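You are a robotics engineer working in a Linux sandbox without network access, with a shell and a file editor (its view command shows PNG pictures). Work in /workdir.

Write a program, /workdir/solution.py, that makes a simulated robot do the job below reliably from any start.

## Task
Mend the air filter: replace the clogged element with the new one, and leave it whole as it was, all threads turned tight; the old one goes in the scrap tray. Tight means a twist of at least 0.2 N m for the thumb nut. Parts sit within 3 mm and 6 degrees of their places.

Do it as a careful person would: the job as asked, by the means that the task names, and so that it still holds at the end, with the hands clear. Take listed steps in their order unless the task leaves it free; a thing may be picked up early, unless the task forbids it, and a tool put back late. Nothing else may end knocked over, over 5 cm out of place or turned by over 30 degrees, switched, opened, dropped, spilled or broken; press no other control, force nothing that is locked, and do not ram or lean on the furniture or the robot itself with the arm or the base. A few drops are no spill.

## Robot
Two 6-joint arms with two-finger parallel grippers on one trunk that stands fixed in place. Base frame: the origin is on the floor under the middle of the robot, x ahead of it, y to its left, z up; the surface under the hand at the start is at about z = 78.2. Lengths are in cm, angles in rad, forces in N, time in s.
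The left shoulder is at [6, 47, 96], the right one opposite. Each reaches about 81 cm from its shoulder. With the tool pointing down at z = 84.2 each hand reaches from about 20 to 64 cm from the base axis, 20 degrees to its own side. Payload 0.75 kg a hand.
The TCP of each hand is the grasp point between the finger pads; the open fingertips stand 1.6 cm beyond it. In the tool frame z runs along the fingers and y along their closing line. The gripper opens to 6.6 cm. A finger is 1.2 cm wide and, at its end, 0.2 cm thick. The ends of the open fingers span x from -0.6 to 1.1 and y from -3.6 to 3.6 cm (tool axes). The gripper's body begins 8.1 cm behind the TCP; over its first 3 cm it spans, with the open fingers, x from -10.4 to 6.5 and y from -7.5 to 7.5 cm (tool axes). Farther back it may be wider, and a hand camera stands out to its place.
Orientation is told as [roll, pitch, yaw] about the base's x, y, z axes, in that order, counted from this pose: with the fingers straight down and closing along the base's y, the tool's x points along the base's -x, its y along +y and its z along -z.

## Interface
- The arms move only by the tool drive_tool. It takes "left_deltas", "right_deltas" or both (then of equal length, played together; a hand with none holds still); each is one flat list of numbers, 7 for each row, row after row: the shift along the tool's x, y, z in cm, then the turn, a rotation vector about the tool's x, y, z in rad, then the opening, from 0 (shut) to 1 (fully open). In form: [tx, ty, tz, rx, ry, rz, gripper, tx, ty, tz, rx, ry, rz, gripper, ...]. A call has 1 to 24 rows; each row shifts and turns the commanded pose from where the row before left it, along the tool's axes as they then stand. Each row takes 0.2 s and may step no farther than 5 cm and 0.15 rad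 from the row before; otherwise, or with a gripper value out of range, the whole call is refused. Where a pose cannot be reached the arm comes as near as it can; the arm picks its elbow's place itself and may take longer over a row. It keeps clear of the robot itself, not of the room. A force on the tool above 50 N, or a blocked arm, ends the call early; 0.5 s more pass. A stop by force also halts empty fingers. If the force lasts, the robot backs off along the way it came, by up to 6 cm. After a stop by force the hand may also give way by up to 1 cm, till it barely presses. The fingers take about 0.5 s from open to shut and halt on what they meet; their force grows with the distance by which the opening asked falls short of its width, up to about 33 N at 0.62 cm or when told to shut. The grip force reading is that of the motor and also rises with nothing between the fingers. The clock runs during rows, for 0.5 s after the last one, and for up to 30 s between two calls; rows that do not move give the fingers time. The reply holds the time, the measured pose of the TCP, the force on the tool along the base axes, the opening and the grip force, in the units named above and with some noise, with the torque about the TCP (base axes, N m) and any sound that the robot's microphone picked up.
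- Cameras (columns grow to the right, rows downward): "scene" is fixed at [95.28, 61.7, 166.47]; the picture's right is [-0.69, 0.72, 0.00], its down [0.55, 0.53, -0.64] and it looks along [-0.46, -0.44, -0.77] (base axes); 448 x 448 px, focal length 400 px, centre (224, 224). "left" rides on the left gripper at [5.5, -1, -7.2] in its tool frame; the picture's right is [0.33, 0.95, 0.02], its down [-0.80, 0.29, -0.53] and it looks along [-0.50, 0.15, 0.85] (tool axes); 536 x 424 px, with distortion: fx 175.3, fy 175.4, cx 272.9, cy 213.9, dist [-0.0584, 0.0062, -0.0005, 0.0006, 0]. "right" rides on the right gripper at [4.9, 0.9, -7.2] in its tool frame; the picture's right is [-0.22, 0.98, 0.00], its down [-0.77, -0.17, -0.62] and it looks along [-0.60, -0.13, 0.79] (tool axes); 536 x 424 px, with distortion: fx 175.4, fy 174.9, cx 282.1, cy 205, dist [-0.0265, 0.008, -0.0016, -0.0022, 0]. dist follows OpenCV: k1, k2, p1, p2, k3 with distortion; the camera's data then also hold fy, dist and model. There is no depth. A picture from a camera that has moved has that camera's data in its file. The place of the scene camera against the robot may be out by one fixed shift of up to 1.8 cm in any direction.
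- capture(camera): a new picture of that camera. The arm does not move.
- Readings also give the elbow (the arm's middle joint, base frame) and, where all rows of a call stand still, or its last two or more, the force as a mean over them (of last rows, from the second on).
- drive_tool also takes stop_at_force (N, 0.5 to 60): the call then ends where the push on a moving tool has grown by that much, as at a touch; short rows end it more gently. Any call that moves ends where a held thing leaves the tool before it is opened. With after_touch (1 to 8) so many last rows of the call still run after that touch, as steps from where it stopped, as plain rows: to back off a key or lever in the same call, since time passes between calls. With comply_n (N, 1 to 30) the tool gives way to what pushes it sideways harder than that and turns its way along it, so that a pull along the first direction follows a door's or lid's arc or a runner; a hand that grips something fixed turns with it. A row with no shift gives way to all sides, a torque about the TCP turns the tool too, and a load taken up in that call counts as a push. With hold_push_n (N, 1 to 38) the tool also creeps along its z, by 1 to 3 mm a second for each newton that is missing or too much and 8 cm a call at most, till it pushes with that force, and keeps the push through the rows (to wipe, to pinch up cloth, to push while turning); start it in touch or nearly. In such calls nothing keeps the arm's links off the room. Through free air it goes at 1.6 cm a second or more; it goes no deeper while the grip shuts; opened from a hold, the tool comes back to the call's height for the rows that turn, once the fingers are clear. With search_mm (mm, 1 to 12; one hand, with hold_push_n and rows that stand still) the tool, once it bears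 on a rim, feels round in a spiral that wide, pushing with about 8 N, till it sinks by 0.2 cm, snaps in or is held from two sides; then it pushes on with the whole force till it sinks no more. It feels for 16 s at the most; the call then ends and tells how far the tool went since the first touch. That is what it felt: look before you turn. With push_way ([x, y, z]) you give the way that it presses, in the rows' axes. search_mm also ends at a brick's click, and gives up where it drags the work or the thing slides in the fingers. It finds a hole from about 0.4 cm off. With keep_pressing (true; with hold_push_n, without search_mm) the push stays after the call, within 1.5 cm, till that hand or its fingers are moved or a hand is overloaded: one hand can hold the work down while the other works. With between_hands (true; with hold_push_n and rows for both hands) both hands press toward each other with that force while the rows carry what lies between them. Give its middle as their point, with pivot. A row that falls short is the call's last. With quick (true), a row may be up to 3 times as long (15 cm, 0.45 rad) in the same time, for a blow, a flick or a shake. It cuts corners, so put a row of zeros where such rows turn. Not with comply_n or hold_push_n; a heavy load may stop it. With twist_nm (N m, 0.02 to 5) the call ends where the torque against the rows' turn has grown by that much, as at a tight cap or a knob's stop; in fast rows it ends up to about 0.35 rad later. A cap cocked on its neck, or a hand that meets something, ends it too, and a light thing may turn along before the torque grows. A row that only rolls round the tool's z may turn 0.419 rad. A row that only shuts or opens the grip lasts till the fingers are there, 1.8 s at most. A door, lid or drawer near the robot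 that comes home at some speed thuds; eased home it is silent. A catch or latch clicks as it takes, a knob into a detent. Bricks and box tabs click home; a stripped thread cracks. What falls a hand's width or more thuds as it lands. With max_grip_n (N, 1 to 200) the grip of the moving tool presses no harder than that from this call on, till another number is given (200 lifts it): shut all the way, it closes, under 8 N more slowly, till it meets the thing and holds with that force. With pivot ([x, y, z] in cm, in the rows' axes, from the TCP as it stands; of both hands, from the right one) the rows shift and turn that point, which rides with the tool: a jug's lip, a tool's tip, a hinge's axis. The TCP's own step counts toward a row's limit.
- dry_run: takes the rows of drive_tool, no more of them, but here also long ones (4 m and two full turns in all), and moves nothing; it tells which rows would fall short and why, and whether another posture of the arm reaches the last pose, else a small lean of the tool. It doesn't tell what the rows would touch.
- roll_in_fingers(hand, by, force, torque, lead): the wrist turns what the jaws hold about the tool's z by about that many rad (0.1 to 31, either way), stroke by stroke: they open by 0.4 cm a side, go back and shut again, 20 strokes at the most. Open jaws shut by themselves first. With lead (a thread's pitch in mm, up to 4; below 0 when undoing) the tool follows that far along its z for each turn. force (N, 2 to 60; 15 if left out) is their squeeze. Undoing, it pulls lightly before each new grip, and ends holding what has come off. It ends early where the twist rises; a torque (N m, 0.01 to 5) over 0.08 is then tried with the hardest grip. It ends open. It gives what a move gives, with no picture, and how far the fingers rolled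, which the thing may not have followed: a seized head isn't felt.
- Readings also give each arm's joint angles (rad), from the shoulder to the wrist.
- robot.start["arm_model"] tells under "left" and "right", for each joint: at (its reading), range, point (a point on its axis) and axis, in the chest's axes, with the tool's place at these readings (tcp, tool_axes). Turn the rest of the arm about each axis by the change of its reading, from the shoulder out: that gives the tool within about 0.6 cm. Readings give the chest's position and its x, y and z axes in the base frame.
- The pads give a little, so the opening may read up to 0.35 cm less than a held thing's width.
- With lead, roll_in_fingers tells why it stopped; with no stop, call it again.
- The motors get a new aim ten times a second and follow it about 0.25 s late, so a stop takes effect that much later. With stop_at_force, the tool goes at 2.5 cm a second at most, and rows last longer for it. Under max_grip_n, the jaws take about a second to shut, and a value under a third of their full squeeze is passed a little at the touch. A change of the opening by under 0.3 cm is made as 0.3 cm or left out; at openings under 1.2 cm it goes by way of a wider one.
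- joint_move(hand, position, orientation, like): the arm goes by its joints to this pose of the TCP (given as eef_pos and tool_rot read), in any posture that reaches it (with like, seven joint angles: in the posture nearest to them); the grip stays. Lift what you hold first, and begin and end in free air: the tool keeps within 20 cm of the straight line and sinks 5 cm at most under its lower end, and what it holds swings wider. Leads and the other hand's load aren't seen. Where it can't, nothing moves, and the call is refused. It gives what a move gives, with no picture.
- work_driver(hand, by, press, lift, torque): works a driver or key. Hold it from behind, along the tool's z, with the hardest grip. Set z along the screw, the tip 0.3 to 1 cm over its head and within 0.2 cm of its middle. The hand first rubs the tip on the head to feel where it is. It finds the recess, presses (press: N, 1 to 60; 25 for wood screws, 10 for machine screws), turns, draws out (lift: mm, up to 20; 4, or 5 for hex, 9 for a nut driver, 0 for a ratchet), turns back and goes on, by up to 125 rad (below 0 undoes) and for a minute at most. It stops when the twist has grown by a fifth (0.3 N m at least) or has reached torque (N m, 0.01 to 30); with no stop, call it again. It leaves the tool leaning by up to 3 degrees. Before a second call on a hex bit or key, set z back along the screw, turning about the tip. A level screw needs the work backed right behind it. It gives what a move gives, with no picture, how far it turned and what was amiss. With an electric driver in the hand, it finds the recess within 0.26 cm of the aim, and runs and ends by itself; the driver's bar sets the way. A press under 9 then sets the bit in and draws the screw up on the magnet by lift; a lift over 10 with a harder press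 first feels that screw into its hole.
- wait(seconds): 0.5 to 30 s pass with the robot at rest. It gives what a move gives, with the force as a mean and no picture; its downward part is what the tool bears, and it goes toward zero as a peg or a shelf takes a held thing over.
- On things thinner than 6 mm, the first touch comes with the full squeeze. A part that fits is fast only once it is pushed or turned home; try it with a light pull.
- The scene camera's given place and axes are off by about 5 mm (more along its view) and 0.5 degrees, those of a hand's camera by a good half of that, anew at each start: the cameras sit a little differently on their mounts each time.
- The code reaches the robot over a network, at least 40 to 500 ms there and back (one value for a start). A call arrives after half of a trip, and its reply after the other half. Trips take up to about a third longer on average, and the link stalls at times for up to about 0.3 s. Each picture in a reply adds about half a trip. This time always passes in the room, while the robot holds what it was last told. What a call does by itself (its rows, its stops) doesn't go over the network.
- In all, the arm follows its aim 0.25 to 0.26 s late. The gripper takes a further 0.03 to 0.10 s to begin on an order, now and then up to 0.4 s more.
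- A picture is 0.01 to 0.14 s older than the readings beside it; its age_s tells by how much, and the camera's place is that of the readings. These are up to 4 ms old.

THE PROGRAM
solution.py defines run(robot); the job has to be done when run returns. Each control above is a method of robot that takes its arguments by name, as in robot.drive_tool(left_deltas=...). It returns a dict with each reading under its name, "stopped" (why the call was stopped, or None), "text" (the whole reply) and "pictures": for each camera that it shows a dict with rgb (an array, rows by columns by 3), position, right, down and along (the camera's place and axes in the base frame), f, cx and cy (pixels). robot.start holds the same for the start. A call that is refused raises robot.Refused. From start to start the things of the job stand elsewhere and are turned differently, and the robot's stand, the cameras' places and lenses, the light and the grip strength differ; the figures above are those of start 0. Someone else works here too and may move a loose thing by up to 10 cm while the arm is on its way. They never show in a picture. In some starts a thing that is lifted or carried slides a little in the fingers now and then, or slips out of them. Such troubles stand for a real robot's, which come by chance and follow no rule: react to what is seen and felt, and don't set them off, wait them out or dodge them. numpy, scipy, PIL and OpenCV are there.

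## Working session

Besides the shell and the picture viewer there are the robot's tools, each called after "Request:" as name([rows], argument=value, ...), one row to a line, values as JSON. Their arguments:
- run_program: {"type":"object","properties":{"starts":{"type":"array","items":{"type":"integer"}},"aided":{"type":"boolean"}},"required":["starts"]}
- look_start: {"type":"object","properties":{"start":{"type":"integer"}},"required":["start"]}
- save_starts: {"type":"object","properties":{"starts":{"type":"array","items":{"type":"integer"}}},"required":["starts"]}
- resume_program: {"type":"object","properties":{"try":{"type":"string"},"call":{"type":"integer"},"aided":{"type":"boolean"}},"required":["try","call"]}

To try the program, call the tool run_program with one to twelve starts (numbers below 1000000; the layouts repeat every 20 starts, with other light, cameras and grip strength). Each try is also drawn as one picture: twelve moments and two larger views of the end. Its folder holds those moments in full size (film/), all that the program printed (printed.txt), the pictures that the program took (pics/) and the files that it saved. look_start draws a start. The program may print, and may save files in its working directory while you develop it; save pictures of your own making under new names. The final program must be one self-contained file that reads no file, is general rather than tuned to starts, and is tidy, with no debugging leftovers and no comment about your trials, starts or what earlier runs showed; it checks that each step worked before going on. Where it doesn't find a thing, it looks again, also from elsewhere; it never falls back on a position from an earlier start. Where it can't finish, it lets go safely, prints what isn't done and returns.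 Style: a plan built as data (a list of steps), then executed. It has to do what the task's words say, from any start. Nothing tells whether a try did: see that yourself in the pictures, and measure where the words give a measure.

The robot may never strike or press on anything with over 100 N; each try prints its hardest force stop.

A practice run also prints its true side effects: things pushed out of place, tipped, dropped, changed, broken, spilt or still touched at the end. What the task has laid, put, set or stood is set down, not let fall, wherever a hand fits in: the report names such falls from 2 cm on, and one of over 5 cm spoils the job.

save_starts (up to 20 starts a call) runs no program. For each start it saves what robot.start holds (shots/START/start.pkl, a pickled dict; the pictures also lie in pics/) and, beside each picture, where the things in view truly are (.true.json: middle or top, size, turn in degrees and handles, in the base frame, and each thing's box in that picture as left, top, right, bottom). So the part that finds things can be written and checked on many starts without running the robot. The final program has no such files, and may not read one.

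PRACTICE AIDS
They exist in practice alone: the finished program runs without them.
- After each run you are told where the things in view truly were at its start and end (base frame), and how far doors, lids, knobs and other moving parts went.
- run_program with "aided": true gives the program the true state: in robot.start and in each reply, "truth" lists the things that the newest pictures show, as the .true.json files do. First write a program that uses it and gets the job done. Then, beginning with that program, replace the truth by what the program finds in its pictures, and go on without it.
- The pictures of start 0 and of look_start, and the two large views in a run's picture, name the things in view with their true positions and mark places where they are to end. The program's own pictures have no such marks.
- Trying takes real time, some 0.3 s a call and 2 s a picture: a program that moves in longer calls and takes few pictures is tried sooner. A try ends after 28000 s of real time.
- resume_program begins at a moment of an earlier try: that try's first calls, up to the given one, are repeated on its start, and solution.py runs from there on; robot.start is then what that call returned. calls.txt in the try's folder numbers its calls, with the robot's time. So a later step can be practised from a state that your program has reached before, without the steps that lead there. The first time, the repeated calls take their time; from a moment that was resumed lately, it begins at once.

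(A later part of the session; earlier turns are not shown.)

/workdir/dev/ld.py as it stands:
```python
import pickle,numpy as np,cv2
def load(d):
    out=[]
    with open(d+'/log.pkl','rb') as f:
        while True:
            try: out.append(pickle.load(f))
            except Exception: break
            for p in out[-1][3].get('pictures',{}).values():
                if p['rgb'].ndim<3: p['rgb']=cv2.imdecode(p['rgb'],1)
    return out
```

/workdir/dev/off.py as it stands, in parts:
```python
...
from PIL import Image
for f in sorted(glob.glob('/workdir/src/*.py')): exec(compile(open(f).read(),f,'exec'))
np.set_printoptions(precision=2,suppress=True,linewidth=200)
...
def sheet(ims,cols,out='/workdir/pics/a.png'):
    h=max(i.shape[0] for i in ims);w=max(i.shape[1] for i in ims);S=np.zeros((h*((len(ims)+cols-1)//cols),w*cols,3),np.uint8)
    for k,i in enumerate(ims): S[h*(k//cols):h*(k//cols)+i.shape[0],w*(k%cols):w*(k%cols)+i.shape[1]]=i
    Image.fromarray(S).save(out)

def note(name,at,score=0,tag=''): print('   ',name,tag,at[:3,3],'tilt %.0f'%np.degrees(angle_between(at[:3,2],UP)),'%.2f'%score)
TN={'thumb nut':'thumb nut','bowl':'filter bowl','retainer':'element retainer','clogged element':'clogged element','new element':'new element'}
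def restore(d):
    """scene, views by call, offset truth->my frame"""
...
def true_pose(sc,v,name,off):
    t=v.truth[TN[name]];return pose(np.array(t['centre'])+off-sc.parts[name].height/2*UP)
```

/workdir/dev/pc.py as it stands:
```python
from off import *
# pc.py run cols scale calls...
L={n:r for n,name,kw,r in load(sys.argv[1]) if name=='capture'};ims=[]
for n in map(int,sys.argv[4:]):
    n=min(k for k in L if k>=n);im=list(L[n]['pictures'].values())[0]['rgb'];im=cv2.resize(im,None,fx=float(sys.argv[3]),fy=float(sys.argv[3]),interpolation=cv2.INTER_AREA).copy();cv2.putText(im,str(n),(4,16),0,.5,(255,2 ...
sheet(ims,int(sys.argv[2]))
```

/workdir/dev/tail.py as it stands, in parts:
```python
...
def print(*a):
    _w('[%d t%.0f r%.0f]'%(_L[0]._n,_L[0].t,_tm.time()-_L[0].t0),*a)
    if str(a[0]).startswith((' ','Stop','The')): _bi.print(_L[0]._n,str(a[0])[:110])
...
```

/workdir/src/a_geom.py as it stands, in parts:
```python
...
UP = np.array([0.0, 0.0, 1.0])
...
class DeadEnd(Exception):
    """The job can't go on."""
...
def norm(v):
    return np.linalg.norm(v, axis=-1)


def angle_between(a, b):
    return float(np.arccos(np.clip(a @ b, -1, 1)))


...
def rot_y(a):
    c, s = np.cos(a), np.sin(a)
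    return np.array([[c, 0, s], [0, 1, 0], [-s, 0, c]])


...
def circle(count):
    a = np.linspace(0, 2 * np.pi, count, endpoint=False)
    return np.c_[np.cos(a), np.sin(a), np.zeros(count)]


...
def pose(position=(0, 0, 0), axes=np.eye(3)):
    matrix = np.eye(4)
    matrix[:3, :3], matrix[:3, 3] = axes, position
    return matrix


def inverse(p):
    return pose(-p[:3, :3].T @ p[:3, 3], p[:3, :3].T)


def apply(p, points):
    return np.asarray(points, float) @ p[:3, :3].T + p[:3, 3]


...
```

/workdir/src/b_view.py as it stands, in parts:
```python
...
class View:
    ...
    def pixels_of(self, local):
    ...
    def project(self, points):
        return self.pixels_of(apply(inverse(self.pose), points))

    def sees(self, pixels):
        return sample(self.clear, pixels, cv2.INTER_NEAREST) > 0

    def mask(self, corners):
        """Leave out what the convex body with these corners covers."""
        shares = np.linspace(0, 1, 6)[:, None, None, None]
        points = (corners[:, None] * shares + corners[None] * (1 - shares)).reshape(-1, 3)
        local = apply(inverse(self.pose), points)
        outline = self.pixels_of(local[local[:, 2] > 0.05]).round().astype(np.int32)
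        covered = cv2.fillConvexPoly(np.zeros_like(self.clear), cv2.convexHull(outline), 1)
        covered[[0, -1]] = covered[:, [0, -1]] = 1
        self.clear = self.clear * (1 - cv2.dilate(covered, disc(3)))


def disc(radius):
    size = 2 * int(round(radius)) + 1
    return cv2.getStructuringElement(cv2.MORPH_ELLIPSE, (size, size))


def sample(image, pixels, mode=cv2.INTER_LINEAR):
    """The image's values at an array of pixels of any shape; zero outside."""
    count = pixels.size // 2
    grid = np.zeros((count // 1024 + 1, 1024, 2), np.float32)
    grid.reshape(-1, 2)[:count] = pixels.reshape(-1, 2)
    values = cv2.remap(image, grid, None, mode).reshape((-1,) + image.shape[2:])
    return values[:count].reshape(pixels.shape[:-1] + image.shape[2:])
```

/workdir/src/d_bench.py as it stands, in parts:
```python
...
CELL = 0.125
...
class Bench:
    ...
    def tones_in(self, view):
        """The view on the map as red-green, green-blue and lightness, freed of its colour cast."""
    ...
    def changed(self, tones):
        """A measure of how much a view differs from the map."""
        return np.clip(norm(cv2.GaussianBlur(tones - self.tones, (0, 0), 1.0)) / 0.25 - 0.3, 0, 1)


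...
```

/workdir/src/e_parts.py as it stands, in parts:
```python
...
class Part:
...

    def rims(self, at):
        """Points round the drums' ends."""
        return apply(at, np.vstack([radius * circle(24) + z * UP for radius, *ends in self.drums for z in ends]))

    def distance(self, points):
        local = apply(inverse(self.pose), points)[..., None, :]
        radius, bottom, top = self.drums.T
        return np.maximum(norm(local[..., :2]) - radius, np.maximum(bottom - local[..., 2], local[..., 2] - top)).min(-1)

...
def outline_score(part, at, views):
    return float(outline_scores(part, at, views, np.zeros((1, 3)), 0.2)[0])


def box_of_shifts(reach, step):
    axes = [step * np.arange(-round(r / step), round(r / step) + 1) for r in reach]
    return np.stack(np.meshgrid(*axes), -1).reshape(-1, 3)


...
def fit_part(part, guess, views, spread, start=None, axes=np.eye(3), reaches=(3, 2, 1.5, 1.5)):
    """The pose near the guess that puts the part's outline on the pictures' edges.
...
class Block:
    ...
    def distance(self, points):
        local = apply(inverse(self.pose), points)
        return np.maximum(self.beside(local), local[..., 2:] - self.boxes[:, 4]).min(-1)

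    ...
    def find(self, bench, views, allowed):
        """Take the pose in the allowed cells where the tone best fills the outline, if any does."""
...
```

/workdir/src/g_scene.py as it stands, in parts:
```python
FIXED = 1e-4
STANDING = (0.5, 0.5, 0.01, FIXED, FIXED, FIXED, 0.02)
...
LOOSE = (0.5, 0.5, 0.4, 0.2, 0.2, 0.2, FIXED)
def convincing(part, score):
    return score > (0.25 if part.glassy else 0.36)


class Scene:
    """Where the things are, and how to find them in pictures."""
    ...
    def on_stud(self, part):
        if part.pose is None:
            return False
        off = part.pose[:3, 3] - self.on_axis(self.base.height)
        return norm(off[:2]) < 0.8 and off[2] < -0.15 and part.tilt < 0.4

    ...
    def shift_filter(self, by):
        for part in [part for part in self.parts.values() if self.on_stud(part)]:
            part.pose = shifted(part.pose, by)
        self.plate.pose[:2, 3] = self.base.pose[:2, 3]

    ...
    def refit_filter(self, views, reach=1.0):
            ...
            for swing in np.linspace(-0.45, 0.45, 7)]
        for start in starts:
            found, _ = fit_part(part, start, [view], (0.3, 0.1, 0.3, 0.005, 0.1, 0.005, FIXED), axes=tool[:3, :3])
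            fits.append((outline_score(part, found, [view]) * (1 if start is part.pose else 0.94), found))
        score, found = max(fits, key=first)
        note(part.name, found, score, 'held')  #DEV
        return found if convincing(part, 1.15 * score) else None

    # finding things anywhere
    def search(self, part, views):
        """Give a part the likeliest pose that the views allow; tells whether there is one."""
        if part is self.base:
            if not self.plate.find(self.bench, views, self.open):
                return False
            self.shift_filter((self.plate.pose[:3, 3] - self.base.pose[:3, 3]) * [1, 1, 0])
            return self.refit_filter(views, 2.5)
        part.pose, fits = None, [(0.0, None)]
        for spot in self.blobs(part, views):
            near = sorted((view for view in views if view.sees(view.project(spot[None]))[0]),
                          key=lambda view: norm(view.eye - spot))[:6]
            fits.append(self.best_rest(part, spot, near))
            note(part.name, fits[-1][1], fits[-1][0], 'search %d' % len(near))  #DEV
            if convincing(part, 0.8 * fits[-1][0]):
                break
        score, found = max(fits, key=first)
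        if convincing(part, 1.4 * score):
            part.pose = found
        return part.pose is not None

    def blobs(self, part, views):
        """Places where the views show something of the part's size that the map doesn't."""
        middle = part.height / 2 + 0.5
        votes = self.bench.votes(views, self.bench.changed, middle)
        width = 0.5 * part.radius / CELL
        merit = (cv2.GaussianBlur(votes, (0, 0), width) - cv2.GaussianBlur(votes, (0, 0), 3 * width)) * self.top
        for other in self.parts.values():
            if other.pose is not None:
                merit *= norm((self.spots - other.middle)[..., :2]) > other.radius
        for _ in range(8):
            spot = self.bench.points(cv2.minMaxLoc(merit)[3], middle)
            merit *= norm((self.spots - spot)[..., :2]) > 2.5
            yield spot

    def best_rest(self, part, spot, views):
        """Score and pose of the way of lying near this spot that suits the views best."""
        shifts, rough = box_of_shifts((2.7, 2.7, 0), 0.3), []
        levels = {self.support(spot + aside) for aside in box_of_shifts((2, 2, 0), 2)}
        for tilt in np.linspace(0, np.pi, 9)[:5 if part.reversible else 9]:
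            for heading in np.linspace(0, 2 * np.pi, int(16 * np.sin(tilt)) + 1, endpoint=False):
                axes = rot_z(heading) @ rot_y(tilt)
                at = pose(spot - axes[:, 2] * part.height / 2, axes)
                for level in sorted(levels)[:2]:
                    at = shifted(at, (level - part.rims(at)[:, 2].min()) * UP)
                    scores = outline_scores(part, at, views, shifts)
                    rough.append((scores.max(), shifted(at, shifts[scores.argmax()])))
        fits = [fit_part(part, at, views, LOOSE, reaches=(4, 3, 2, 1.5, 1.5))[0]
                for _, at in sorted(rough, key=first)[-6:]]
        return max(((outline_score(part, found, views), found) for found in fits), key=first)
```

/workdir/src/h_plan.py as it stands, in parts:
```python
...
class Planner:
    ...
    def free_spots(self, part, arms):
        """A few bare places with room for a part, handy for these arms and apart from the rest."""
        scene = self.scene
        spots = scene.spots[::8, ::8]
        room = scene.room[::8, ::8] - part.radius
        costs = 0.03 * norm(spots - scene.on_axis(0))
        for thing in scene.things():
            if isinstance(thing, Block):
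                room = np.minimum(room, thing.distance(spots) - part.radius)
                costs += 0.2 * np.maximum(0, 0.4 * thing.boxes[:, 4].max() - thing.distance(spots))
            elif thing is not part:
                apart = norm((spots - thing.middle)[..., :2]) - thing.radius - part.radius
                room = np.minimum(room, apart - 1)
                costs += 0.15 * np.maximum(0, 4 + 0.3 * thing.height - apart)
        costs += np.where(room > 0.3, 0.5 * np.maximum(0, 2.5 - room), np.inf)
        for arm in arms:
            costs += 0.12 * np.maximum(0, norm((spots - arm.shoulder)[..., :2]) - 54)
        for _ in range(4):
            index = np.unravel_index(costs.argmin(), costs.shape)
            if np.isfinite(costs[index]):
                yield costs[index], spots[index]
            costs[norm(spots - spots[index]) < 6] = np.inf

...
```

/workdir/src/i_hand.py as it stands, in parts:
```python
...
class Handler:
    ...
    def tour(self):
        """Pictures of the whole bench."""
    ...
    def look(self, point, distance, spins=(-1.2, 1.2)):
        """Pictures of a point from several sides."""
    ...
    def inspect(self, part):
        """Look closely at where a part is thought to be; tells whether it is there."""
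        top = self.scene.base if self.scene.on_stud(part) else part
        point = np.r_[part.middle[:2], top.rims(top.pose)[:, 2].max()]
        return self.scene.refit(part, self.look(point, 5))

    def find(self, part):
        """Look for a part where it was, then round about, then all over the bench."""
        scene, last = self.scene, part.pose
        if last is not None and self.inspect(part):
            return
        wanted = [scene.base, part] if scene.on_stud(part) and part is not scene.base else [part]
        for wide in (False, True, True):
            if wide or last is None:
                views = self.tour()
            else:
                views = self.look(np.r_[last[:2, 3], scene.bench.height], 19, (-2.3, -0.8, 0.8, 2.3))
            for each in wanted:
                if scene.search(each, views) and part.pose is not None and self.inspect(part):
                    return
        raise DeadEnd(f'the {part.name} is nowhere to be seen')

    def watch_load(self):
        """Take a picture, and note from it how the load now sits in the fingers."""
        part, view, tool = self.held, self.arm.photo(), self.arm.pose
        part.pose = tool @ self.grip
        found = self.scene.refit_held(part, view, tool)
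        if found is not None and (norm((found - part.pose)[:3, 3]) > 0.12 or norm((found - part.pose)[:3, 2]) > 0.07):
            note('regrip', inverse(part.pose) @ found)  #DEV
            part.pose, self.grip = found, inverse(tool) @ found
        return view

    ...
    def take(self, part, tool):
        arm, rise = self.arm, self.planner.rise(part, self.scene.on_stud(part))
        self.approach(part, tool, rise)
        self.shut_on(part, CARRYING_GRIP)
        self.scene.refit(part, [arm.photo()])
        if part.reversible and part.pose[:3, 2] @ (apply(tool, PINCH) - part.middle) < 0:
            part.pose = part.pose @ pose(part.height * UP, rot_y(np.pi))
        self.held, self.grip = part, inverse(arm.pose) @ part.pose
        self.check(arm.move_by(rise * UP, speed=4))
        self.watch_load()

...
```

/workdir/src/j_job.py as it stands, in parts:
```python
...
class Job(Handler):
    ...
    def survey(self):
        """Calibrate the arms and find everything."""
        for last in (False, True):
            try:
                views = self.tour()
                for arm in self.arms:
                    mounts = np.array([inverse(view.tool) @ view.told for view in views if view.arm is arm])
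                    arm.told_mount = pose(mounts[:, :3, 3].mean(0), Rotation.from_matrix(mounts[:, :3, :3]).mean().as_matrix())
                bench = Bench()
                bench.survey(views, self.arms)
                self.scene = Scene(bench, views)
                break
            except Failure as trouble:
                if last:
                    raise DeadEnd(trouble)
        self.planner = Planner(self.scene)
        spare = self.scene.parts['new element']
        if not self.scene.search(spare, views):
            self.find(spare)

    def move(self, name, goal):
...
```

```bash
cd /workdir && grep -n -A28 "^    30[0-9] down" runs/012_start25/notes.txt | cut -c1-170 | head -50; cd dev && python pc.py ../runs/012_start25 3 0.7 311 314 316 319 322 325
```

```text
95:    305 down  [ 40.01 -12.86  80.37] tilt 49 0.13 
96-    313 clogged element 2 [ 39.31 -13.3   79.95] tilt 50 0.04 | true [43.2, -14.4] z0 78.4 tilt 90 yaw -110.0
97-    325 clogged element search 3 [47.67 11.95 79.39] tilt 44 0.34 | true [43.2, -14.4] z0 78.4 tilt 90 yaw -110.0
98-    325 clogged element search 3 [50.24 20.56 78.64] tilt 14 0.41 | true [43.2, -14.4] z0 78.4 tilt 90 yaw -110.0
99-    325 clogged element search 3 [ 20.46 -10.14  79.42] tilt 43 0.27 | true [43.2, -14.4] z0 78.4 tilt 90 yaw -110.0
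100-    325 clogged element search 3 [ 21.03 -13.87  79.76] tilt 47 0.35 | true [43.2, -14.4] z0 78.4 tilt 90 yaw -110.0
101-    325 clogged element search 4 [45.13 -6.24 80.08] tilt 41 0.23 | true [43.2, -14.4] z0 78.4 tilt 90 yaw -110.0
102-    325 clogged element search 2 [25.57  3.51 78.41] tilt 46 0.41 | true [43.2, -14.4] z0 78.4 tilt 90 yaw -110.0
103-    325 clogged element search 4 [ 40.38 -21.87  80.55] tilt 64 0.30 | true [43.2, -14.4] z0 78.4 tilt 90 yaw -110.0
104-    325 clogged element search 3 [34.38  9.35 81.4 ] tilt 90 0.57 | true [43.2, -14.4] z0 78.4 tilt 90 yaw -110.0
105-    332 clogged element 2 [34.21  8.93 81.44] tilt 91 0.31 | true [43.2, -14.4] z0 78.4 tilt 90 yaw -110.0
106-    392 clogged element search 6 [50.36 21.14 79.68] tilt 45 0.34 | true [43.2, -14.4] z0 78.4 tilt 90 yaw -110.0
107-    392 clogged element search 6 [47.34 11.48 79.31] tilt 23 0.26 | true [43.2, -14.4] z0 78.4 tilt 90 yaw -110.0
108-    392 clogged element search 6 [42.11 23.77 79.16] tilt 2 0.72 | true [43.2, -14.4] z0 78.4 tilt 90 yaw -110.0
109-    401 clogged element 2 [42.15 23.65 79.31] tilt 0 0.75 | true [43.2, -14.4] z0 78.4 tilt 90 yaw -110.0
110-    412 tray  [ 42.   -13.    78.49] tilt 0 0.62 | true [41.4, -13.0] z0 78.6 tilt 0 yaw -83.0
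111-    412 pick left  [42.38 23.25 83.69] tilt 27 1.93 
112-    417 clogged element 1 [42.18 23.65 79.31] tilt 0 0.81 | true [43.2, -14.4] z0 78.4 tilt 90 yaw -110.0
113-    421 clogged element 1 [42.21 23.65 79.31] tilt 0 0.75 | true [43.2, -14.4] z0 78.4 tilt 90 yaw -110.0
114-    423 clogged element held [41.95 23.76 84.45] tilt 1 0.76 | true [43.2, -14.4] z0 78.4 tilt 90 yaw -110.0
115-    431 tray  [ 42.25 -14.75  78.49] tilt 0 0.54 | true [41.4, -13.0] z0 78.6 tilt 0 yaw -83.0
116-    431 put  [ 27.91 -10.39  82.85] tilt 27 10.06 
117-    435 clogged element held [ 30.7  -12.19  85.97] tilt 61 0.61 | true [43.2, -14.4] z0 78.4 tilt 90 yaw -110.0
118-    435 regrip  [ 0.26 -0.41  0.07] tilt 7 0.00 
119-    437 clogged element held [ 30.7  -11.89  81.12] tilt 52 0.53 | true [43.2, -14.4] z0 78.4 tilt 90 yaw -110.0
120-    438 down  [ 30.85 -12.06  80.01] tilt 54 0.06 
121-    446 clogged element 2 [ 30.06 -11.72  79.12] tilt 54 0.14 | true [43.2, -14.4] z0 78.4 tilt 90 yaw -110.0
122-    458 clogged element search 2 [44.28 10.25 79.9 ] tilt 43 0.38 | true [43.2, -14.4] z0 78.4 tilt 90 yaw -110.0
123-    458 clogged element search 2 [50.48 20.88 79.27] tilt 27 0.32 | true [43.2, -14.4] z0 78.4 tilt 90 yaw -110.0
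```

View /workdir/pics/a.png

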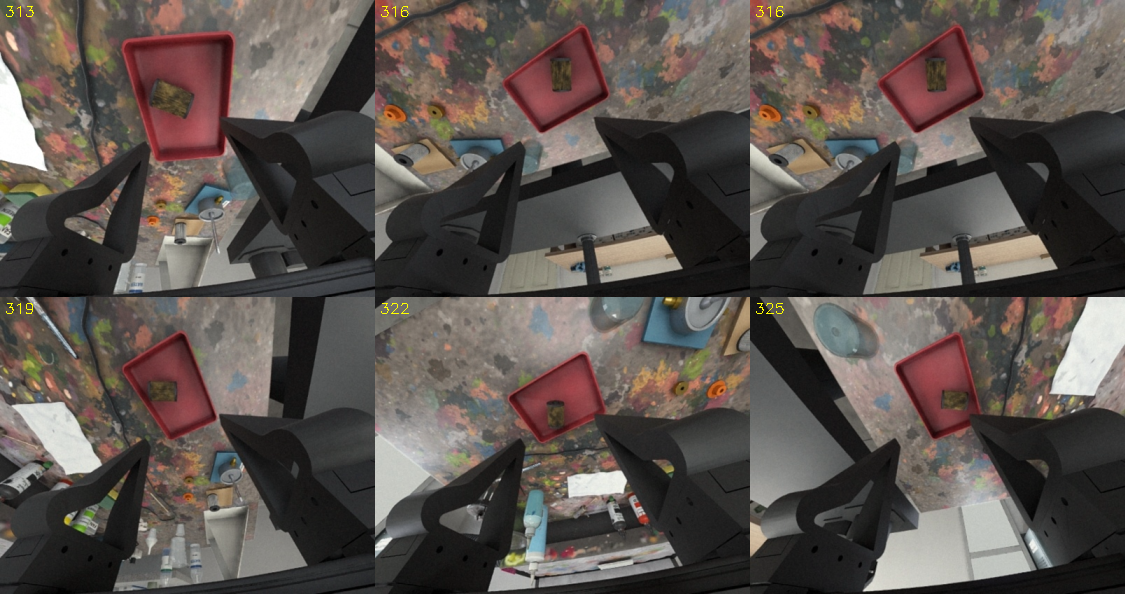

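```bash
cd /workdir/dev && cat > v1.py <<'E'
from off import *
sc,V,off=restore('../runs/012_start25')
pickle.dump((sc,{k:v for k,v in V.items()},off),open('/tmp/r25.pkl','wb'))
vs=[V[k] for k in (316,319,322,325)]
b=sc.bench
votes=b.votes(vs,b.changed,3)
g=lambda a:np.dstack([np.clip(a*255,0,255).astype(np.uint8)]*3)
ims=[g(votes),g(sc.top*.5+b.bare*.5),g(b.tones[...,0]*.5+.5)]
for v in vs[:1]:
    t,c=b.tones_in(v);ims.append(g(b.changed(t)*c))
sheet([i[150:750,:350] for i in ims],4)
E
time python v1.py; ls -la /tmp/r25.pkl
```

```text
-rw-r--r-- 1 agent agent 692273781 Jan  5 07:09 /tmp/r25.pkl
real	0m10.137s
user	0m13.238s
sys	0m1.704s
```

View /workdir/pics/a.png

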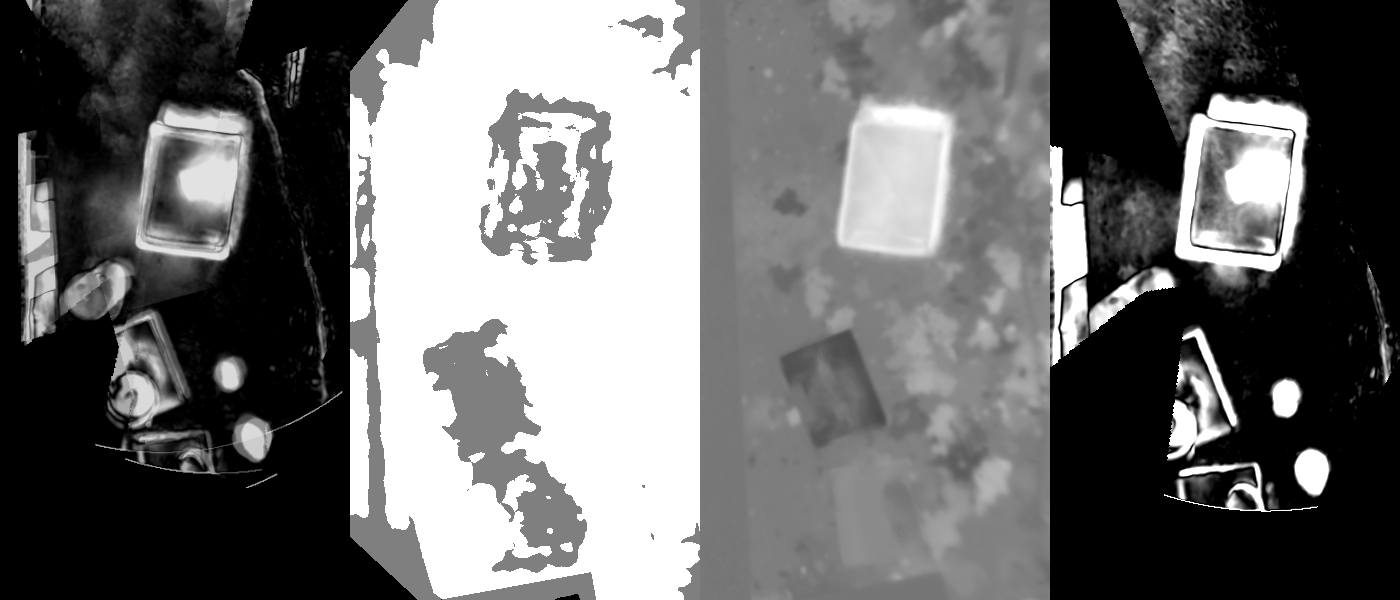

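```bash
cd /workdir && rm /tmp/r25.pkl; cat dev/u6.py; cat > dev/ed.py <<'E'
def sub(f,a,b,c=1):
    import glob
    f=glob.glob('/workdir/src/'+f+'_*.py')[0] if len(f)==1 else f
    s=open(f).read(); assert a in s,(f,a); open(f,'w').write(s.replace(a,b) if c==0 else s.replace(a,b,c))
def cut(f,a,b,new):
    import glob
    f=glob.glob('/workdir/src/'+f+'_*.py')[0] if len(f)==1 else f
    s=open(f).read();i=s.index(a);j=s.index(b,i+1) if b else len(s);open(f,'w').write(s[:i]+new+s[j:])
E
cd dev; python - <<'E'
from ed import *
cut('g','        part.pose, fits = None, [(0.0, None)]','    def best_rest','''        part.pose, fits = None, [(0.0, None)]
        known = [other for other in self.parts.values() if other.pose is not None]
        views = [view.without([other.rims(other.pose)[:48 if other is self.base else None] for other in known])
                 for view in views]
        for spot in self.blobs(part, views):
            near = sorted((view for view in views if view.sees(view.project(spot[None]))[0]),
                          key=lambda view: norm(view.eye - spot))[:6]
            score, found = self.best_rest(part, spot, near)
            note(part.name, found, score, 'search %d' % len(near))  #DEV
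            if all(other.distance(apply(found, part.height / 2 * UP)) > 0.3 for other in known):
                fits.append((score, found))
                if convincing(part, 0.7 * score):
                    break
        score, found = max(fits, key=first)
        if convincing(part, 1.4 * score):
            part.pose = found
        return part.pose is not None

    def blobs(self, part, views):
        """Places where the views show something of the part's size that the map doesn't."""
        middle = min(part.height / 2, part.radius) + 0.7
        votes = self.bench.votes(views, self.bench.changed, middle) ** PW
        width = 0.5 * part.radius / CELL
        merit = (cv2.GaussianBlur(votes, (0, 0), width) - SU * cv2.GaussianBlur(votes, (0, 0), 3 * width)) * self.top
        for _ in range(8):
            spot = self.bench.points(cv2.minMaxLoc(merit)[3], middle)
            merit *= norm((self.spots - spot)[..., :2]) > 3
            yield spot

''')
sub('g','FIXED = 1e-4','PW=2;SU=.7\nFIXED = 1e-4')
cut('b','    def mask(self','def disc(','''    def mask(self, corners):
        """Leave out what the convex body with these corners covers."""
        shares = np.linspace(0, 1, 6)[:, None, None, None]
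        points = (corners[:12, None] * shares + corners[None] * (1 - shares)).reshape(-1, 3)
        local = apply(inverse(self.pose), points)
        outline = self.pixels_of(local[local[:, 2] > 0.05]).round().astype(np.int32)
        covered = np.zeros_like(self.clear)
        covered[[0, -1]] = covered[:, [0, -1]] = 1
        if len(outline):
            cv2.fillConvexPoly(covered, cv2.convexHull(outline), 1)
        self.clear = self.clear * (1 - cv2.dilate(covered, disc(3)))

    def without(self, bodies):
        """A copy of the view with these convex bodies left out."""
        rest = copy.copy(self)
        for corners in bodies:
            rest.mask(corners)
        rest.contrast = self.contrast * rest.clear[..., None]
        return rest


''')
E
grep -n "search\|^\[" ../runs/012_start27/notes.txt | cut -c1-150 | head -60; grep -n "^\[" ../runs/012_start25/notes.txt | cut -c1-150
```

```text
from off import *
ims=[]
for d in sorted(glob.glob('runs/00[67]_start*')):
    arms,views,T,b=pickle.load(open(d+'/sv.pkl','rb'));t0=time.time()
    sc=Scene(b,views);e=sc.parts['new element'];t1=time.time();ok=sc.search(e,views)
    print(d[-2:],ok,ok and e.middle-T['new element']['centre']-b.off,T['new element']['tilt'],'%.0f %.0fs'%(t1-t0,time.time()-t1))
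    g=np.clip(100*np.exp(b.tones[...,2]),0,255).astype(np.uint8);im=np.dstack([g,np.where(sc.room>3.5,200,g),g]).astype(np.uint8);im[~sc.top]//=2
    ims.append(cv2.resize(im[::-1],None,fx=.5,fy=.5,interpolation=cv2.INTER_AREA))
sheet(ims,6)
1:[0 t0 r0] find the filter, the new element and the tray
2:    58 new element search 6 [58.32 25.37 77.99] tilt 2 0.70 | true [58.1, 25.4] z0 78.0 tilt 0 yaw -155.0
3:[58 t62 r69] unscrew the thumb nut
39:[191 t271 r334] lay the thumb nut aside
51:[215 t300 r364] lay the bowl aside
64:    258 bowl search 1 [72.76 38.26 84.69] tilt 156 0.26 | true [47.6, 29.1] z0 77.1 tilt 0 yaw -83.0
65:    258 bowl search 2 [54.54  8.18 79.42] tilt 67 0.21 | true [47.6, 29.1] z0 77.1 tilt 0 yaw -83.0
66:    258 bowl search 2 [42.48 47.   82.06] tilt 114 0.43 | true [47.6, 29.1] z0 77.1 tilt 0 yaw -83.0
68:    326 bowl search 6 [47.75 29.14 84.17] tilt 179 0.53 | true [47.6, 29.1] z0 77.1 tilt 0 yaw -83.0
80:    377 bowl search 2 [75.77 35.96 84.13] tilt 138 0.25 | true [44.3, 21.4] z0 77.1 tilt 0 yaw -106.0
81:    377 bowl search 3 [56.86  6.79 79.57] tilt 89 0.17 | true [44.3, 21.4] z0 77.1 tilt 0 yaw -106.0
82:    377 bowl search 3 [61.03 25.57 83.12] tilt 115 0.32 | true [44.3, 21.4] z0 77.1 tilt 0 yaw -106.0
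84:    447 bowl search 6 [44.42 21.36 84.16] tilt 180 0.46 | true [44.3, 21.4] z0 77.1 tilt 0 yaw -106.0
116:    549 bowl search 1 [69.2  34.43 84.31] tilt 133 0.28 | true [50.1, 28.3] z0 77.1 tilt 0 yaw -95.0
117:    549 bowl search 2 [54.73  8.32 79.48] tilt 68 0.21 | true [50.1, 28.3] z0 77.1 tilt 0 yaw -95.0
118:    549 bowl search 2 [42.58 46.92 82.29] tilt 114 0.38 | true [50.1, 28.3] z0 77.1 tilt 0 yaw -95.0
120:    617 bowl search 6 [50.22 28.26 84.22] tilt 180 0.52 | true [50.1, 28.3] z0 77.1 tilt 0 yaw -95.0
124:[629 t808 r767]   the bowl is not where it was
137:    686 bowl search 1 [74.12 35.47 79.71] tilt 65 0.24 | true [49.7, 28.1] z0 77.1 tilt 0 yaw -107.0
138:    686 bowl search 2 [53.28 10.79 83.4 ] tilt 135 0.23 | true [49.7, 28.1] z0 77.1 tilt 0 yaw -107.0
139:    686 bowl search 2 [42.49 46.76 82.4 ] tilt 114 0.43 | true [49.7, 28.1] z0 77.1 tilt 0 yaw -107.0
141:    753 bowl search 6 [49.79 28.04 84.23] tilt 179 0.50 | true [49.7, 28.1] z0 77.1 tilt 0 yaw -107.0
148:[772 t981 r911] Stopped: there is no room for the bowl. Not done: lay the bowl aside; lay the retainer aside; put the clogged element in the scrap
1:[0 t0 r0] find the filter, the new element and the tray
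3:[58 t76 r77] unscrew the thumb nut
34:[174 t289 r338] lay the thumb nut aside
43:[186 t308 r356]   the thumb nut slipped out of the fingers
46:[202 t332 r372] lay the bowl aside
60:[229 t377 r415] lay the retainer aside
67:[241 t399 r435]   the retainer slipped out of the fingers
82:[282 t460 r485] put the clogged element in the scrap tray
130:[476 t759 r722] fit the new element
133:[481 t768 r728]   the new element is not where it was
158:[608 t965 r882]   the right arm stopped: out of reach
160:[615 t973 r895]   it found no way there; nothing moved
165:[628 t996 r919]   the right arm stopped: out of reach
169:[640 t1014 r940]   it found no way there; nothing moved
175:[652 t1031 r960]   the right arm stopped: out of reach
179:[664 t1050 r981]   it found no way there; nothing moved
185:[678 t1071 r1004]   the right arm stopped: out of reach
191:[693 t1097 r1034]   the right arm stopped: out of reach
192:[693 t1097 r1034] Stopped: too many tries with the new element. Not done: fit the new element; fit the retainer; fit the bowl; put the thumb nut o
```

```bash
cd /workdir && sed -i 's/corners\[:12, None\]/corners[:, None]/' src/b_view.py; sed -n 51,70p runs/012_start27/notes.txt | cut -c1-190; sed -n 152,170p runs/012_start25/notes.txt | cut -c1-420
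```

```text
[215 t300 r364] lay the bowl aside
    215 pick left  [45.4   6.98 87.88] tilt 9 0.98 
    219 filter 1 [45.52  6.96 77.14] tilt 0 0.61 | true [45.5, 7.0] z0 77.1 tilt 0 yaw -87.0
    219 bowl 1 [45.39  6.75 81.12] tilt 0 0.41 | true [45.4, 6.9] z0 81.1 tilt 0 yaw -87.0
    225 filter 1 [45.51  6.92 77.14] tilt 0 0.55 | true [45.5, 7.0] z0 77.1 tilt 0 yaw -87.0
    225 bowl 1 [45.48  6.86 81.12] tilt 0 0.36 | true [45.4, 6.9] z0 81.1 tilt 0 yaw -88.0
    227 bowl held [45.17  6.79 90.55] tilt 1 0.41 | true [45.1, 6.8] z0 90.6 tilt 1 yaw -88.0
    227 put  [49.64 27.62 84.23] tilt 9 0.83 
    231 bowl held [48.06 28.65 85.28] tilt 17 0.32 | true [48.9, 28.1] z0 84.2 tilt 18 yaw -87.0
    231 regrip  [ 0.09 -0.05 -0.65] tilt 0 0.00 
    233 bowl held [48.01 28.58 78.91] tilt 18 0.35 | true [48.9, 28.0] z0 77.8 tilt 18 yaw -87.0
    234 down  [48.1  28.6  77.89] tilt 18 -0.08 
    244 bowl 2 [48.65 27.43 77.38] tilt 0 0.11 | true [47.6, 29.1] z0 77.1 tilt 0 yaw -83.0
    258 bowl search 1 [72.76 38.26 84.69] tilt 156 0.26 | true [47.6, 29.1] z0 77.1 tilt 0 yaw -83.0
    258 bowl search 2 [54.54  8.18 79.42] tilt 67 0.21 | true [47.6, 29.1] z0 77.1 tilt 0 yaw -83.0
    258 bowl search 2 [42.48 47.   82.06] tilt 114 0.43 | true [47.6, 29.1] z0 77.1 tilt 0 yaw -83.0
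    266 bowl 2 [43.16 47.52 82.74] tilt 114 0.08 | true [47.6, 29.1] z0 77.1 tilt 0 yaw -83.0
    326 bowl search 6 [47.75 29.14 84.17] tilt 179 0.53 | true [47.6, 29.1] z0 77.1 tilt 0 yaw -83.0
    335 bowl 2 [47.7  29.08 84.17] tilt 179 0.35 | true [47.6, 29.1] z0 77.1 tilt 0 yaw -83.0
    335 pick left  [47.11 28.6  79.1 ] tilt 44 14.88 
    603 new element held [ 29.5  -11.42  85.2 ] tilt 89 0.64 | true [27.1, -9.8] z0 83.3 tilt 90 yaw 59.0
    603 put  [32.72 10.54 85.2 ] tilt 54 1.18 
    607 new element held [36.74 11.83 95.19] tilt 108 0.67 | true [34.2, 11.5] z0 91.8 tilt 110 yaw 99.0
    607 regrip  [-0.16  0.06 -0.  ] tilt 0 0.00 
    607 filter 1 [34.41 11.03 78.52] tilt 0 0.38 | true [34.3, 11.6] z0 78.6 tilt 0 yaw -112.0
  [608 drive_tool] right hand out of reach, approached as far as the arm can: row 14 (row 14: joint 5 at its end (1 is at the shoulder); short by 0.4 cm and 0.052 rad)
[608 t965 r882]   the right arm stopped: out of reach
  REFUSED 615 joint_move it found no way there; nothing moved
[615 t973 r895]   it found no way there; nothing moved
    623 filter 2 [34.55 11.12 78.52] tilt 0 0.59 | true [34.3, 11.6] z0 78.6 tilt 0 yaw -112.0
    623 put  [ 27.21 -10.68  81.51] tilt 43 3.97 
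    627 new element held [ 31.35 -11.77  86.25] tilt 96 0.71 | true [28.7, -10.7] z0 83.7 tilt 98 yaw 72.0
  [628 drive_tool] right hand out of reach, approached as far as the arm can: row 9 (row 9: the arm would meet the robot's body; short by 0.4 cm and 0.0 rad)
[628 t996 r919]   the right arm stopped: out of reach
    638 filter 2 [34.55 11.11 78.52] tilt 0 0.60 | true [34.3, 11.6] z0 78.6 tilt 0 yaw -112.0
    638 put  [ 27.21 -10.68  81.51] tilt 43 3.97 
  REFUSED 640 joint_move it found no way there; nothing moved
[640 t1014 r940]   it found no way there; nothing moved
    648 filter 2 [34.55 11.12 78.52] tilt 0 0.58 | true [34.3, 11.6] z0 78.6 tilt 0 yaw -112.0
```

```bash
cd /workdir/dev && cat > v2.py <<'E'
from off import *
import off as O
note0=note
for d,tours in (('../runs/012_start25',[(314,325),(333,392),(447,458)]),('../runs/012_start27',[(245,258),(267,326),(366,377),(388,447)])):
    sc,V,off=restore(d)
    for a,b in tours:
        vs=[V[k] for k in V if a<=k<=b];T=vs[-1].truth
        t=T['air filter base'];sc.base.pose[:2,3]=(np.array(t['centre'])+off)[:2]
        def setall():
            for n in TN: sc.parts[n].pose=true_pose(sc,vs[-1],n,off)
        for n in TN:
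            setall();p=sc.parts[n]
            if sc.on_stud(p): continue
            tm=p.middle
            if len(vs)<6 and min(norm((v.eye-tm)[:2]) for v in vs)>16: continue
            p.pose=None
            known=[o for o in sc.parts.values() if o.pose is not None]
            ws=[v.without([o.rims(o.pose)[:48 if o is sc.base else None] for o in known]) for v in vs]
            r=[]
            for O.PW,O.SU in ((1,1),(2,1),(2,.7),(3,.7),(2,.4)):
                r.append(next((k for k,s in enumerate(sc.blobs(p,ws)) if norm((s-tm)[:2])<2.7),9))
            print(d[-2:],a,len(vs),n,r)
E
time python v2.py
```

```text
25 314 4 bowl [9, 9, 9, 9, 9]
25 314 4 clogged element [9, 2, 0, 0, 0]
25 333 18 thumb nut [0, 0, 0, 0, 0]
25 333 18 bowl [0, 0, 0, 0, 0]
25 333 18 retainer [0, 0, 0, 0, 0]
25 333 18 clogged element [3, 0, 0, 0, 0]
25 333 18 new element [5, 6, 6, 5, 5]
25 447 4 bowl [4, 1, 0, 1, 0]
25 447 4 clogged element [4, 0, 0, 0, 0]
25 447 4 new element [5, 5, 3, 3, 3]
27 245 4 thumb nut [0, 0, 0, 0, 0]
27 245 4 bowl [9, 9, 9, 9, 9]
27 245 4 new element [3, 1, 0, 0, 0]
27 267 18 thumb nut [0, 0, 0, 0, 1]
27 267 18 bowl [0, 0, 0, 0, 0]
27 267 18 new element [9, 9, 9, 9, 9]
27 366 4 thumb nut [0, 0, 0, 0, 0]
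27 366 4 bowl [9, 9, 9, 9, 9]
27 366 4 new element [2, 2, 1, 0, 0]
27 388 18 thumb nut [0, 0, 0, 1, 2]
27 388 18 bowl [0, 0, 0, 0, 0]
27 388 18 new element [9, 9, 9, 9, 9]
real	1m40.811s
user	3m6.237s
sys	0m4.143s
```

```bash
cd /workdir/dev && python pc.py ../runs/012_start27 3 0.7 238 242 246 250 253 256
```

```text
(no output)
```

View /workdir/pics/a.png

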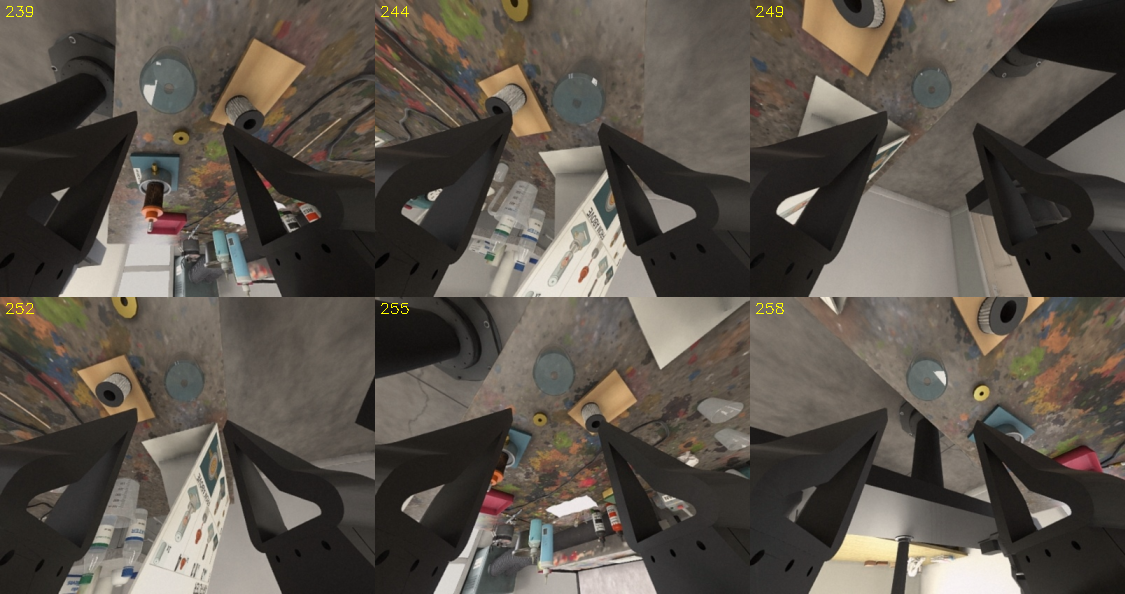

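```bash
cd /workdir/dev && python - <<'E'
from ed import *
sub('g','PW=2;SU=.7\n','')
cut('g','    # finding things anywhere','    def best_rest','''    # finding things anywhere
    def search_filter(self, views):
        if not self.plate.find(self.bench, views, self.open):
            return False
        self.shift_filter((self.plate.pose[:3, 3] - self.base.pose[:3, 3]) * [1, 1, 0])
        return self.refit_filter(views, 2.5)

    def candidates(self, part, views, last=None):
        """The likeliest poses of a part, the best first; `last` is where it was last."""
        known = [other for other in self.parts.values() if other is not part and other.pose is not None]
        views = [view.without([rims for other in known for rims in other.rims(other.pose).reshape(len(other.drums), -1, 3)])
                 for view in views]
        fits = []
        for spot in self.blobs(part, views, last):
            near = sorted((view for view in views if view.sees(view.project(spot[None]))[0]),
                          key=lambda view: norm(view.eye - spot))[:6]
            score, found = self.best_rest(part, spot, near)
            score *= len(near) / (len(near) + 2)
            note(part.name, found, score, 'search %d' % len(near))  #DEV
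            if convincing(part, 1.6 * score) and all(other.distance(apply(found, part.height / 2 * UP)) > 0.3 for other in known):
                fits.append((-score, found))
                if convincing(part, score):
                    break
        return [found for _, found in sorted(fits, key=first)[:2]]

    def blobs(self, part, views, last):
        """Places where the views show something of the part's size that the map doesn't."""
        middle = part.height / 2 + 0.5
        votes = self.bench.votes(views, self.bench.changed, middle) ** (1 if part.glassy else 2)
        width = 0.5 * part.radius / CELL
        merit = (cv2.GaussianBlur(votes, (0, 0), width) - 0.8 * cv2.GaussianBlur(votes, (0, 0), 3 * width)) * self.top
        if last is not None:
            merit /= 1 + (norm(self.spots - last) / 18) ** 2
        for _ in range(8):
            spot = self.bench.points(cv2.minMaxLoc(merit)[3], middle)
            merit *= norm((self.spots - spot)[..., :2]) > 3
            yield spot

''')
cut('i','        scene, last = self.scene, part.pose','    def watch_load','''        scene = self.scene
        last = None if part.pose is None else part.middle
        if last is not None and self.inspect(part):
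            return
        mounted = scene.on_stud(part)
        for wide in (False, True, True):
            if wide or last is None:
                views = self.tour()
            else:
                views = self.look(np.r_[last[:2], scene.bench.height], 19, (-2.3, -0.8, 0.8, 2.3))
            if mounted and scene.search_filter(views) and part.pose is not None and self.inspect(part):
                return
            if part is not scene.base:
                for part.pose in scene.candidates(part, views, last):
                    if self.inspect(part):
                        return
                part.pose = None
        raise DeadEnd(f'the {part.name} is nowhere to be seen')

''')
sub('j','''        if not self.scene.search(spare, views):
            self.find(spare)
''','''        spare.pose = next(iter(self.scene.candidates(spare, views)), None)
        self.find(spare)
''')
E
cat > v2.py <<'E'
from off import *
import off as O
O.note=lambda *a:None
for d,tours in (('../runs/012_start25',[(314,325),(333,392),(447,458)]),('../runs/012_start27',[(245,258),(267,326),(366,377)])):
    sc,V,off=restore(d)
    for a,b in tours:
        vs=[V[k] for k in V if a<=k<=b];T=vs[-1].truth
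        t=T['air filter base'];sc.base.pose[:2,3]=(np.array(t['centre'])+off)[:2]
        def setall():
            for n in TN: sc.parts[n].pose=true_pose(sc,vs[-1],n,off)
        for n in TN:
            setall();p=sc.parts[n]
            if sc.on_stud(p): continue
            tm=p.middle
            if len(vs)<6 and min(norm((v.eye-tm)[:2]) for v in vs)>16: continue
            last=np.r_[np.mean([v.eye for v in vs],0)[:2],tm[2]] if len(vs)<6 else tm+[8,-8,0]
            t0=time.time();c=sc.candidates(p,vs,last)
            print(d[-2:],a,len(vs),n,'%.0f'%norm(last-tm),[(apply(f,p.height/2*UP)-tm,round(np.degrees(angle_between(f[:3,2],UP)))) for f in c],'%.0fs'%(time.time()-t0))
for d in sorted(glob.glob('../runs/00[67]_start*')):
    arms,views,T,b=pickle.load(open(d+'/sv.pkl','rb'))
    sc=Scene(b,views);e=sc.parts['new element'];t1=time.time();c=sc.candidates(e,views)
    print(d[-2:],[apply(f,e.height/2*UP)-T['new element']['centre']-b.off for f in c],'%.0fs'%(time.time()-t1))
E
time python v2.py
```

```text
25 314 4 bowl 15 [(array([ 14.23, -15.67,  -1.31]), 92), (array([ 12.93, -16.15,   0.31]), 68)] 5s
25 314 4 clogged element 4 [(array([-0.  , -0.05, -0.13]), 91), (array([ 0.03,  0.02, -0.06]), 87)] 13s
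25 333 18 thumb nut 11 [(array([-0.01, -0.06, -0.12]), 4)] 3s
25 333 18 bowl 11 [(array([-0.05, -0.02, -0.22]), 179)] 3s
25 333 18 retainer 11 [(array([-0.08,  0.01,  0.04]), 1)] 3s
25 333 18 clogged element 11 [(array([ 0.06, -0.03, -0.  ]), 89)] 3s
25 333 18 new element 11 [(array([-0.03,  0.11, -0.08]), 3)] 4s
25 447 4 bowl 5 [(array([ 0.02,  0.15, -0.18]), 2)] 2s
25 447 4 clogged element 19 [(array([ 0.14, -0.08, -0.17]), 89)] 1s
25 447 4 new element 5 [(array([-0.03, -0.08, -0.24]), 90)] 1s
27 245 4 thumb nut 10 [(array([-0.01, -0.08, -0.13]), 7)] 1s
27 245 4 bowl 1 [(array([ 0.04,  0.06, -0.04]), 0), (array([ -1.45, -15.98,   0.55]), 132)] 6s
27 245 4 new element 10 [(array([ 0.13,  0.03, -0.07]), 1)] 1s
27 267 18 thumb nut 11 [(array([ 0.1 ,  0.01, -0.15]), 1)] 3s
27 267 18 bowl 11 [(array([ 0.1 ,  0.1 , -0.34]), 179)] 4s
27 267 18 new element 11 [(array([ 0.12, -0.03, -0.06]), 1)] 3s
27 366 4 thumb nut 10 [(array([ 0.01, -0.04, -0.17]), 2)] 1s
27 366 4 bowl 9 [(array([14.3 ,  7.67, -0.06]), 112)] 2s
27 366 4 new element 10 [(array([ 0.16, -0.  , -0.14]), 1)] 1s
17 [array([ 0. ,  0.1, -0. ])] 4s
20 [array([-0.14,  0.01, -0.01])] 3s
21 [array([-0.03,  0.06, -0.08])] 4s
22 [array([ 0.09, -0.01,  0.03])] 7s
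23 [array([-0.07,  0.16, -0.02])] 5s
24 [array([-0.02,  0.11,  0.03])] 6s
25 [array([-0.  ,  0.08,  0.16])] 4s
26 [array([-0.05,  0.  , -0.08])] 3s
27 [array([ 0.1 , -0.03,  0.06])] 5s
28 [array([ 0.07,  0.02, -0.03])] 5s
29 [array([-0.02,  0.04, -0.04])] 3s
real	3m23.890s
user	4m36.131s
sys	0m2.401s
```

```bash
cd /workdir/dev && python - <<'E'
from ed import *
sub('e','''    def rims(self, at):''','''    def flipped(self, at):
        return at @ pose(self.height * UP, rot_y(np.pi))

    def rims(self, at):''')
sub('i',"part.pose = part.pose @ pose(part.height * UP, rot_y(np.pi))","part.pose = part.flipped(part.pose)")
sub('e','''def box_of_shifts(''','''def blueness_of_top(part, at, views):
    """How blue the part's upper face looks: the glass is thickest at its closed end."""
    face = apply(at, np.vstack([share * part.radius * circle(16) for share in (0.4, 0.6, 0.8)]) + part.height * UP)
    colours = np.vstack([sample(view.image, view.project(face))[view.sees(view.project(face))] for view in views])
    return (np.log(colours + 8) @ [-1, 0, 1]).sum() / (len(colours) + 1)


def box_of_shifts(''')
sub('g','''        return max(((outline_score(part, found, views), found) for found in fits), key=first)''','''        if part.glassy and views:
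            fits = [max(at, part.flipped(at), key=lambda at: blueness_of_top(part, at, views)) for at in fits]
            fits = [fit_part(part, at, views, LOOSE)[0] for at in fits]
        return max(((outline_score(part, found, views), found) for found in fits), key=first)''')
sub('v2.py',"            if sc.on_stud(p): continue","            if sc.on_stud(p) or n!='bowl': continue")
sub('v2.py',"round(np.degrees(angle_between(f[:3,2],UP))))","round(np.degrees(angle_between(f[:3,2],UP))),'%.2f %.2f'%(blueness_of_top(p,f,vs),blueness_of_top(p,p.flipped(f),vs)))")
cut('v2.py',"for d in sorted(glob",None,"")
E
time python v2.py
```

```text
25 314 4 bowl 15 [(array([ 13.87, -15.59,  -0.39]), 112, '-0.55 -0.81'), (array([12.8 , -7.94,  0.71]), 67, '-0.51 -0.58')] 24s
25 333 18 bowl 11 [(array([-0.05, -0.02, -0.08]), 1, '0.17 0.06')] 5s
25 447 4 bowl 5 [(array([ 0.03,  0.17, -0.19]), 2, '0.19 0.11')] 3s
27 245 4 bowl 1 [(array([ 0.04,  0.06, -0.04]), 0, '0.05 -0.01'), (array([ -0.59, -17.02,  -0.67]), 90, '0.00 -0.11')] 8s
27 267 18 bowl 11 [(array([ 0.12,  0.12, -0.13]), 1, '0.15 0.03')] 5s
27 366 4 bowl 9 [(array([14.31,  7.65, -0.07]), 112, '-0.34 -0.53')] 3s
real	1m6.232s
user	1m16.925s
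sys	0m1.990s
```

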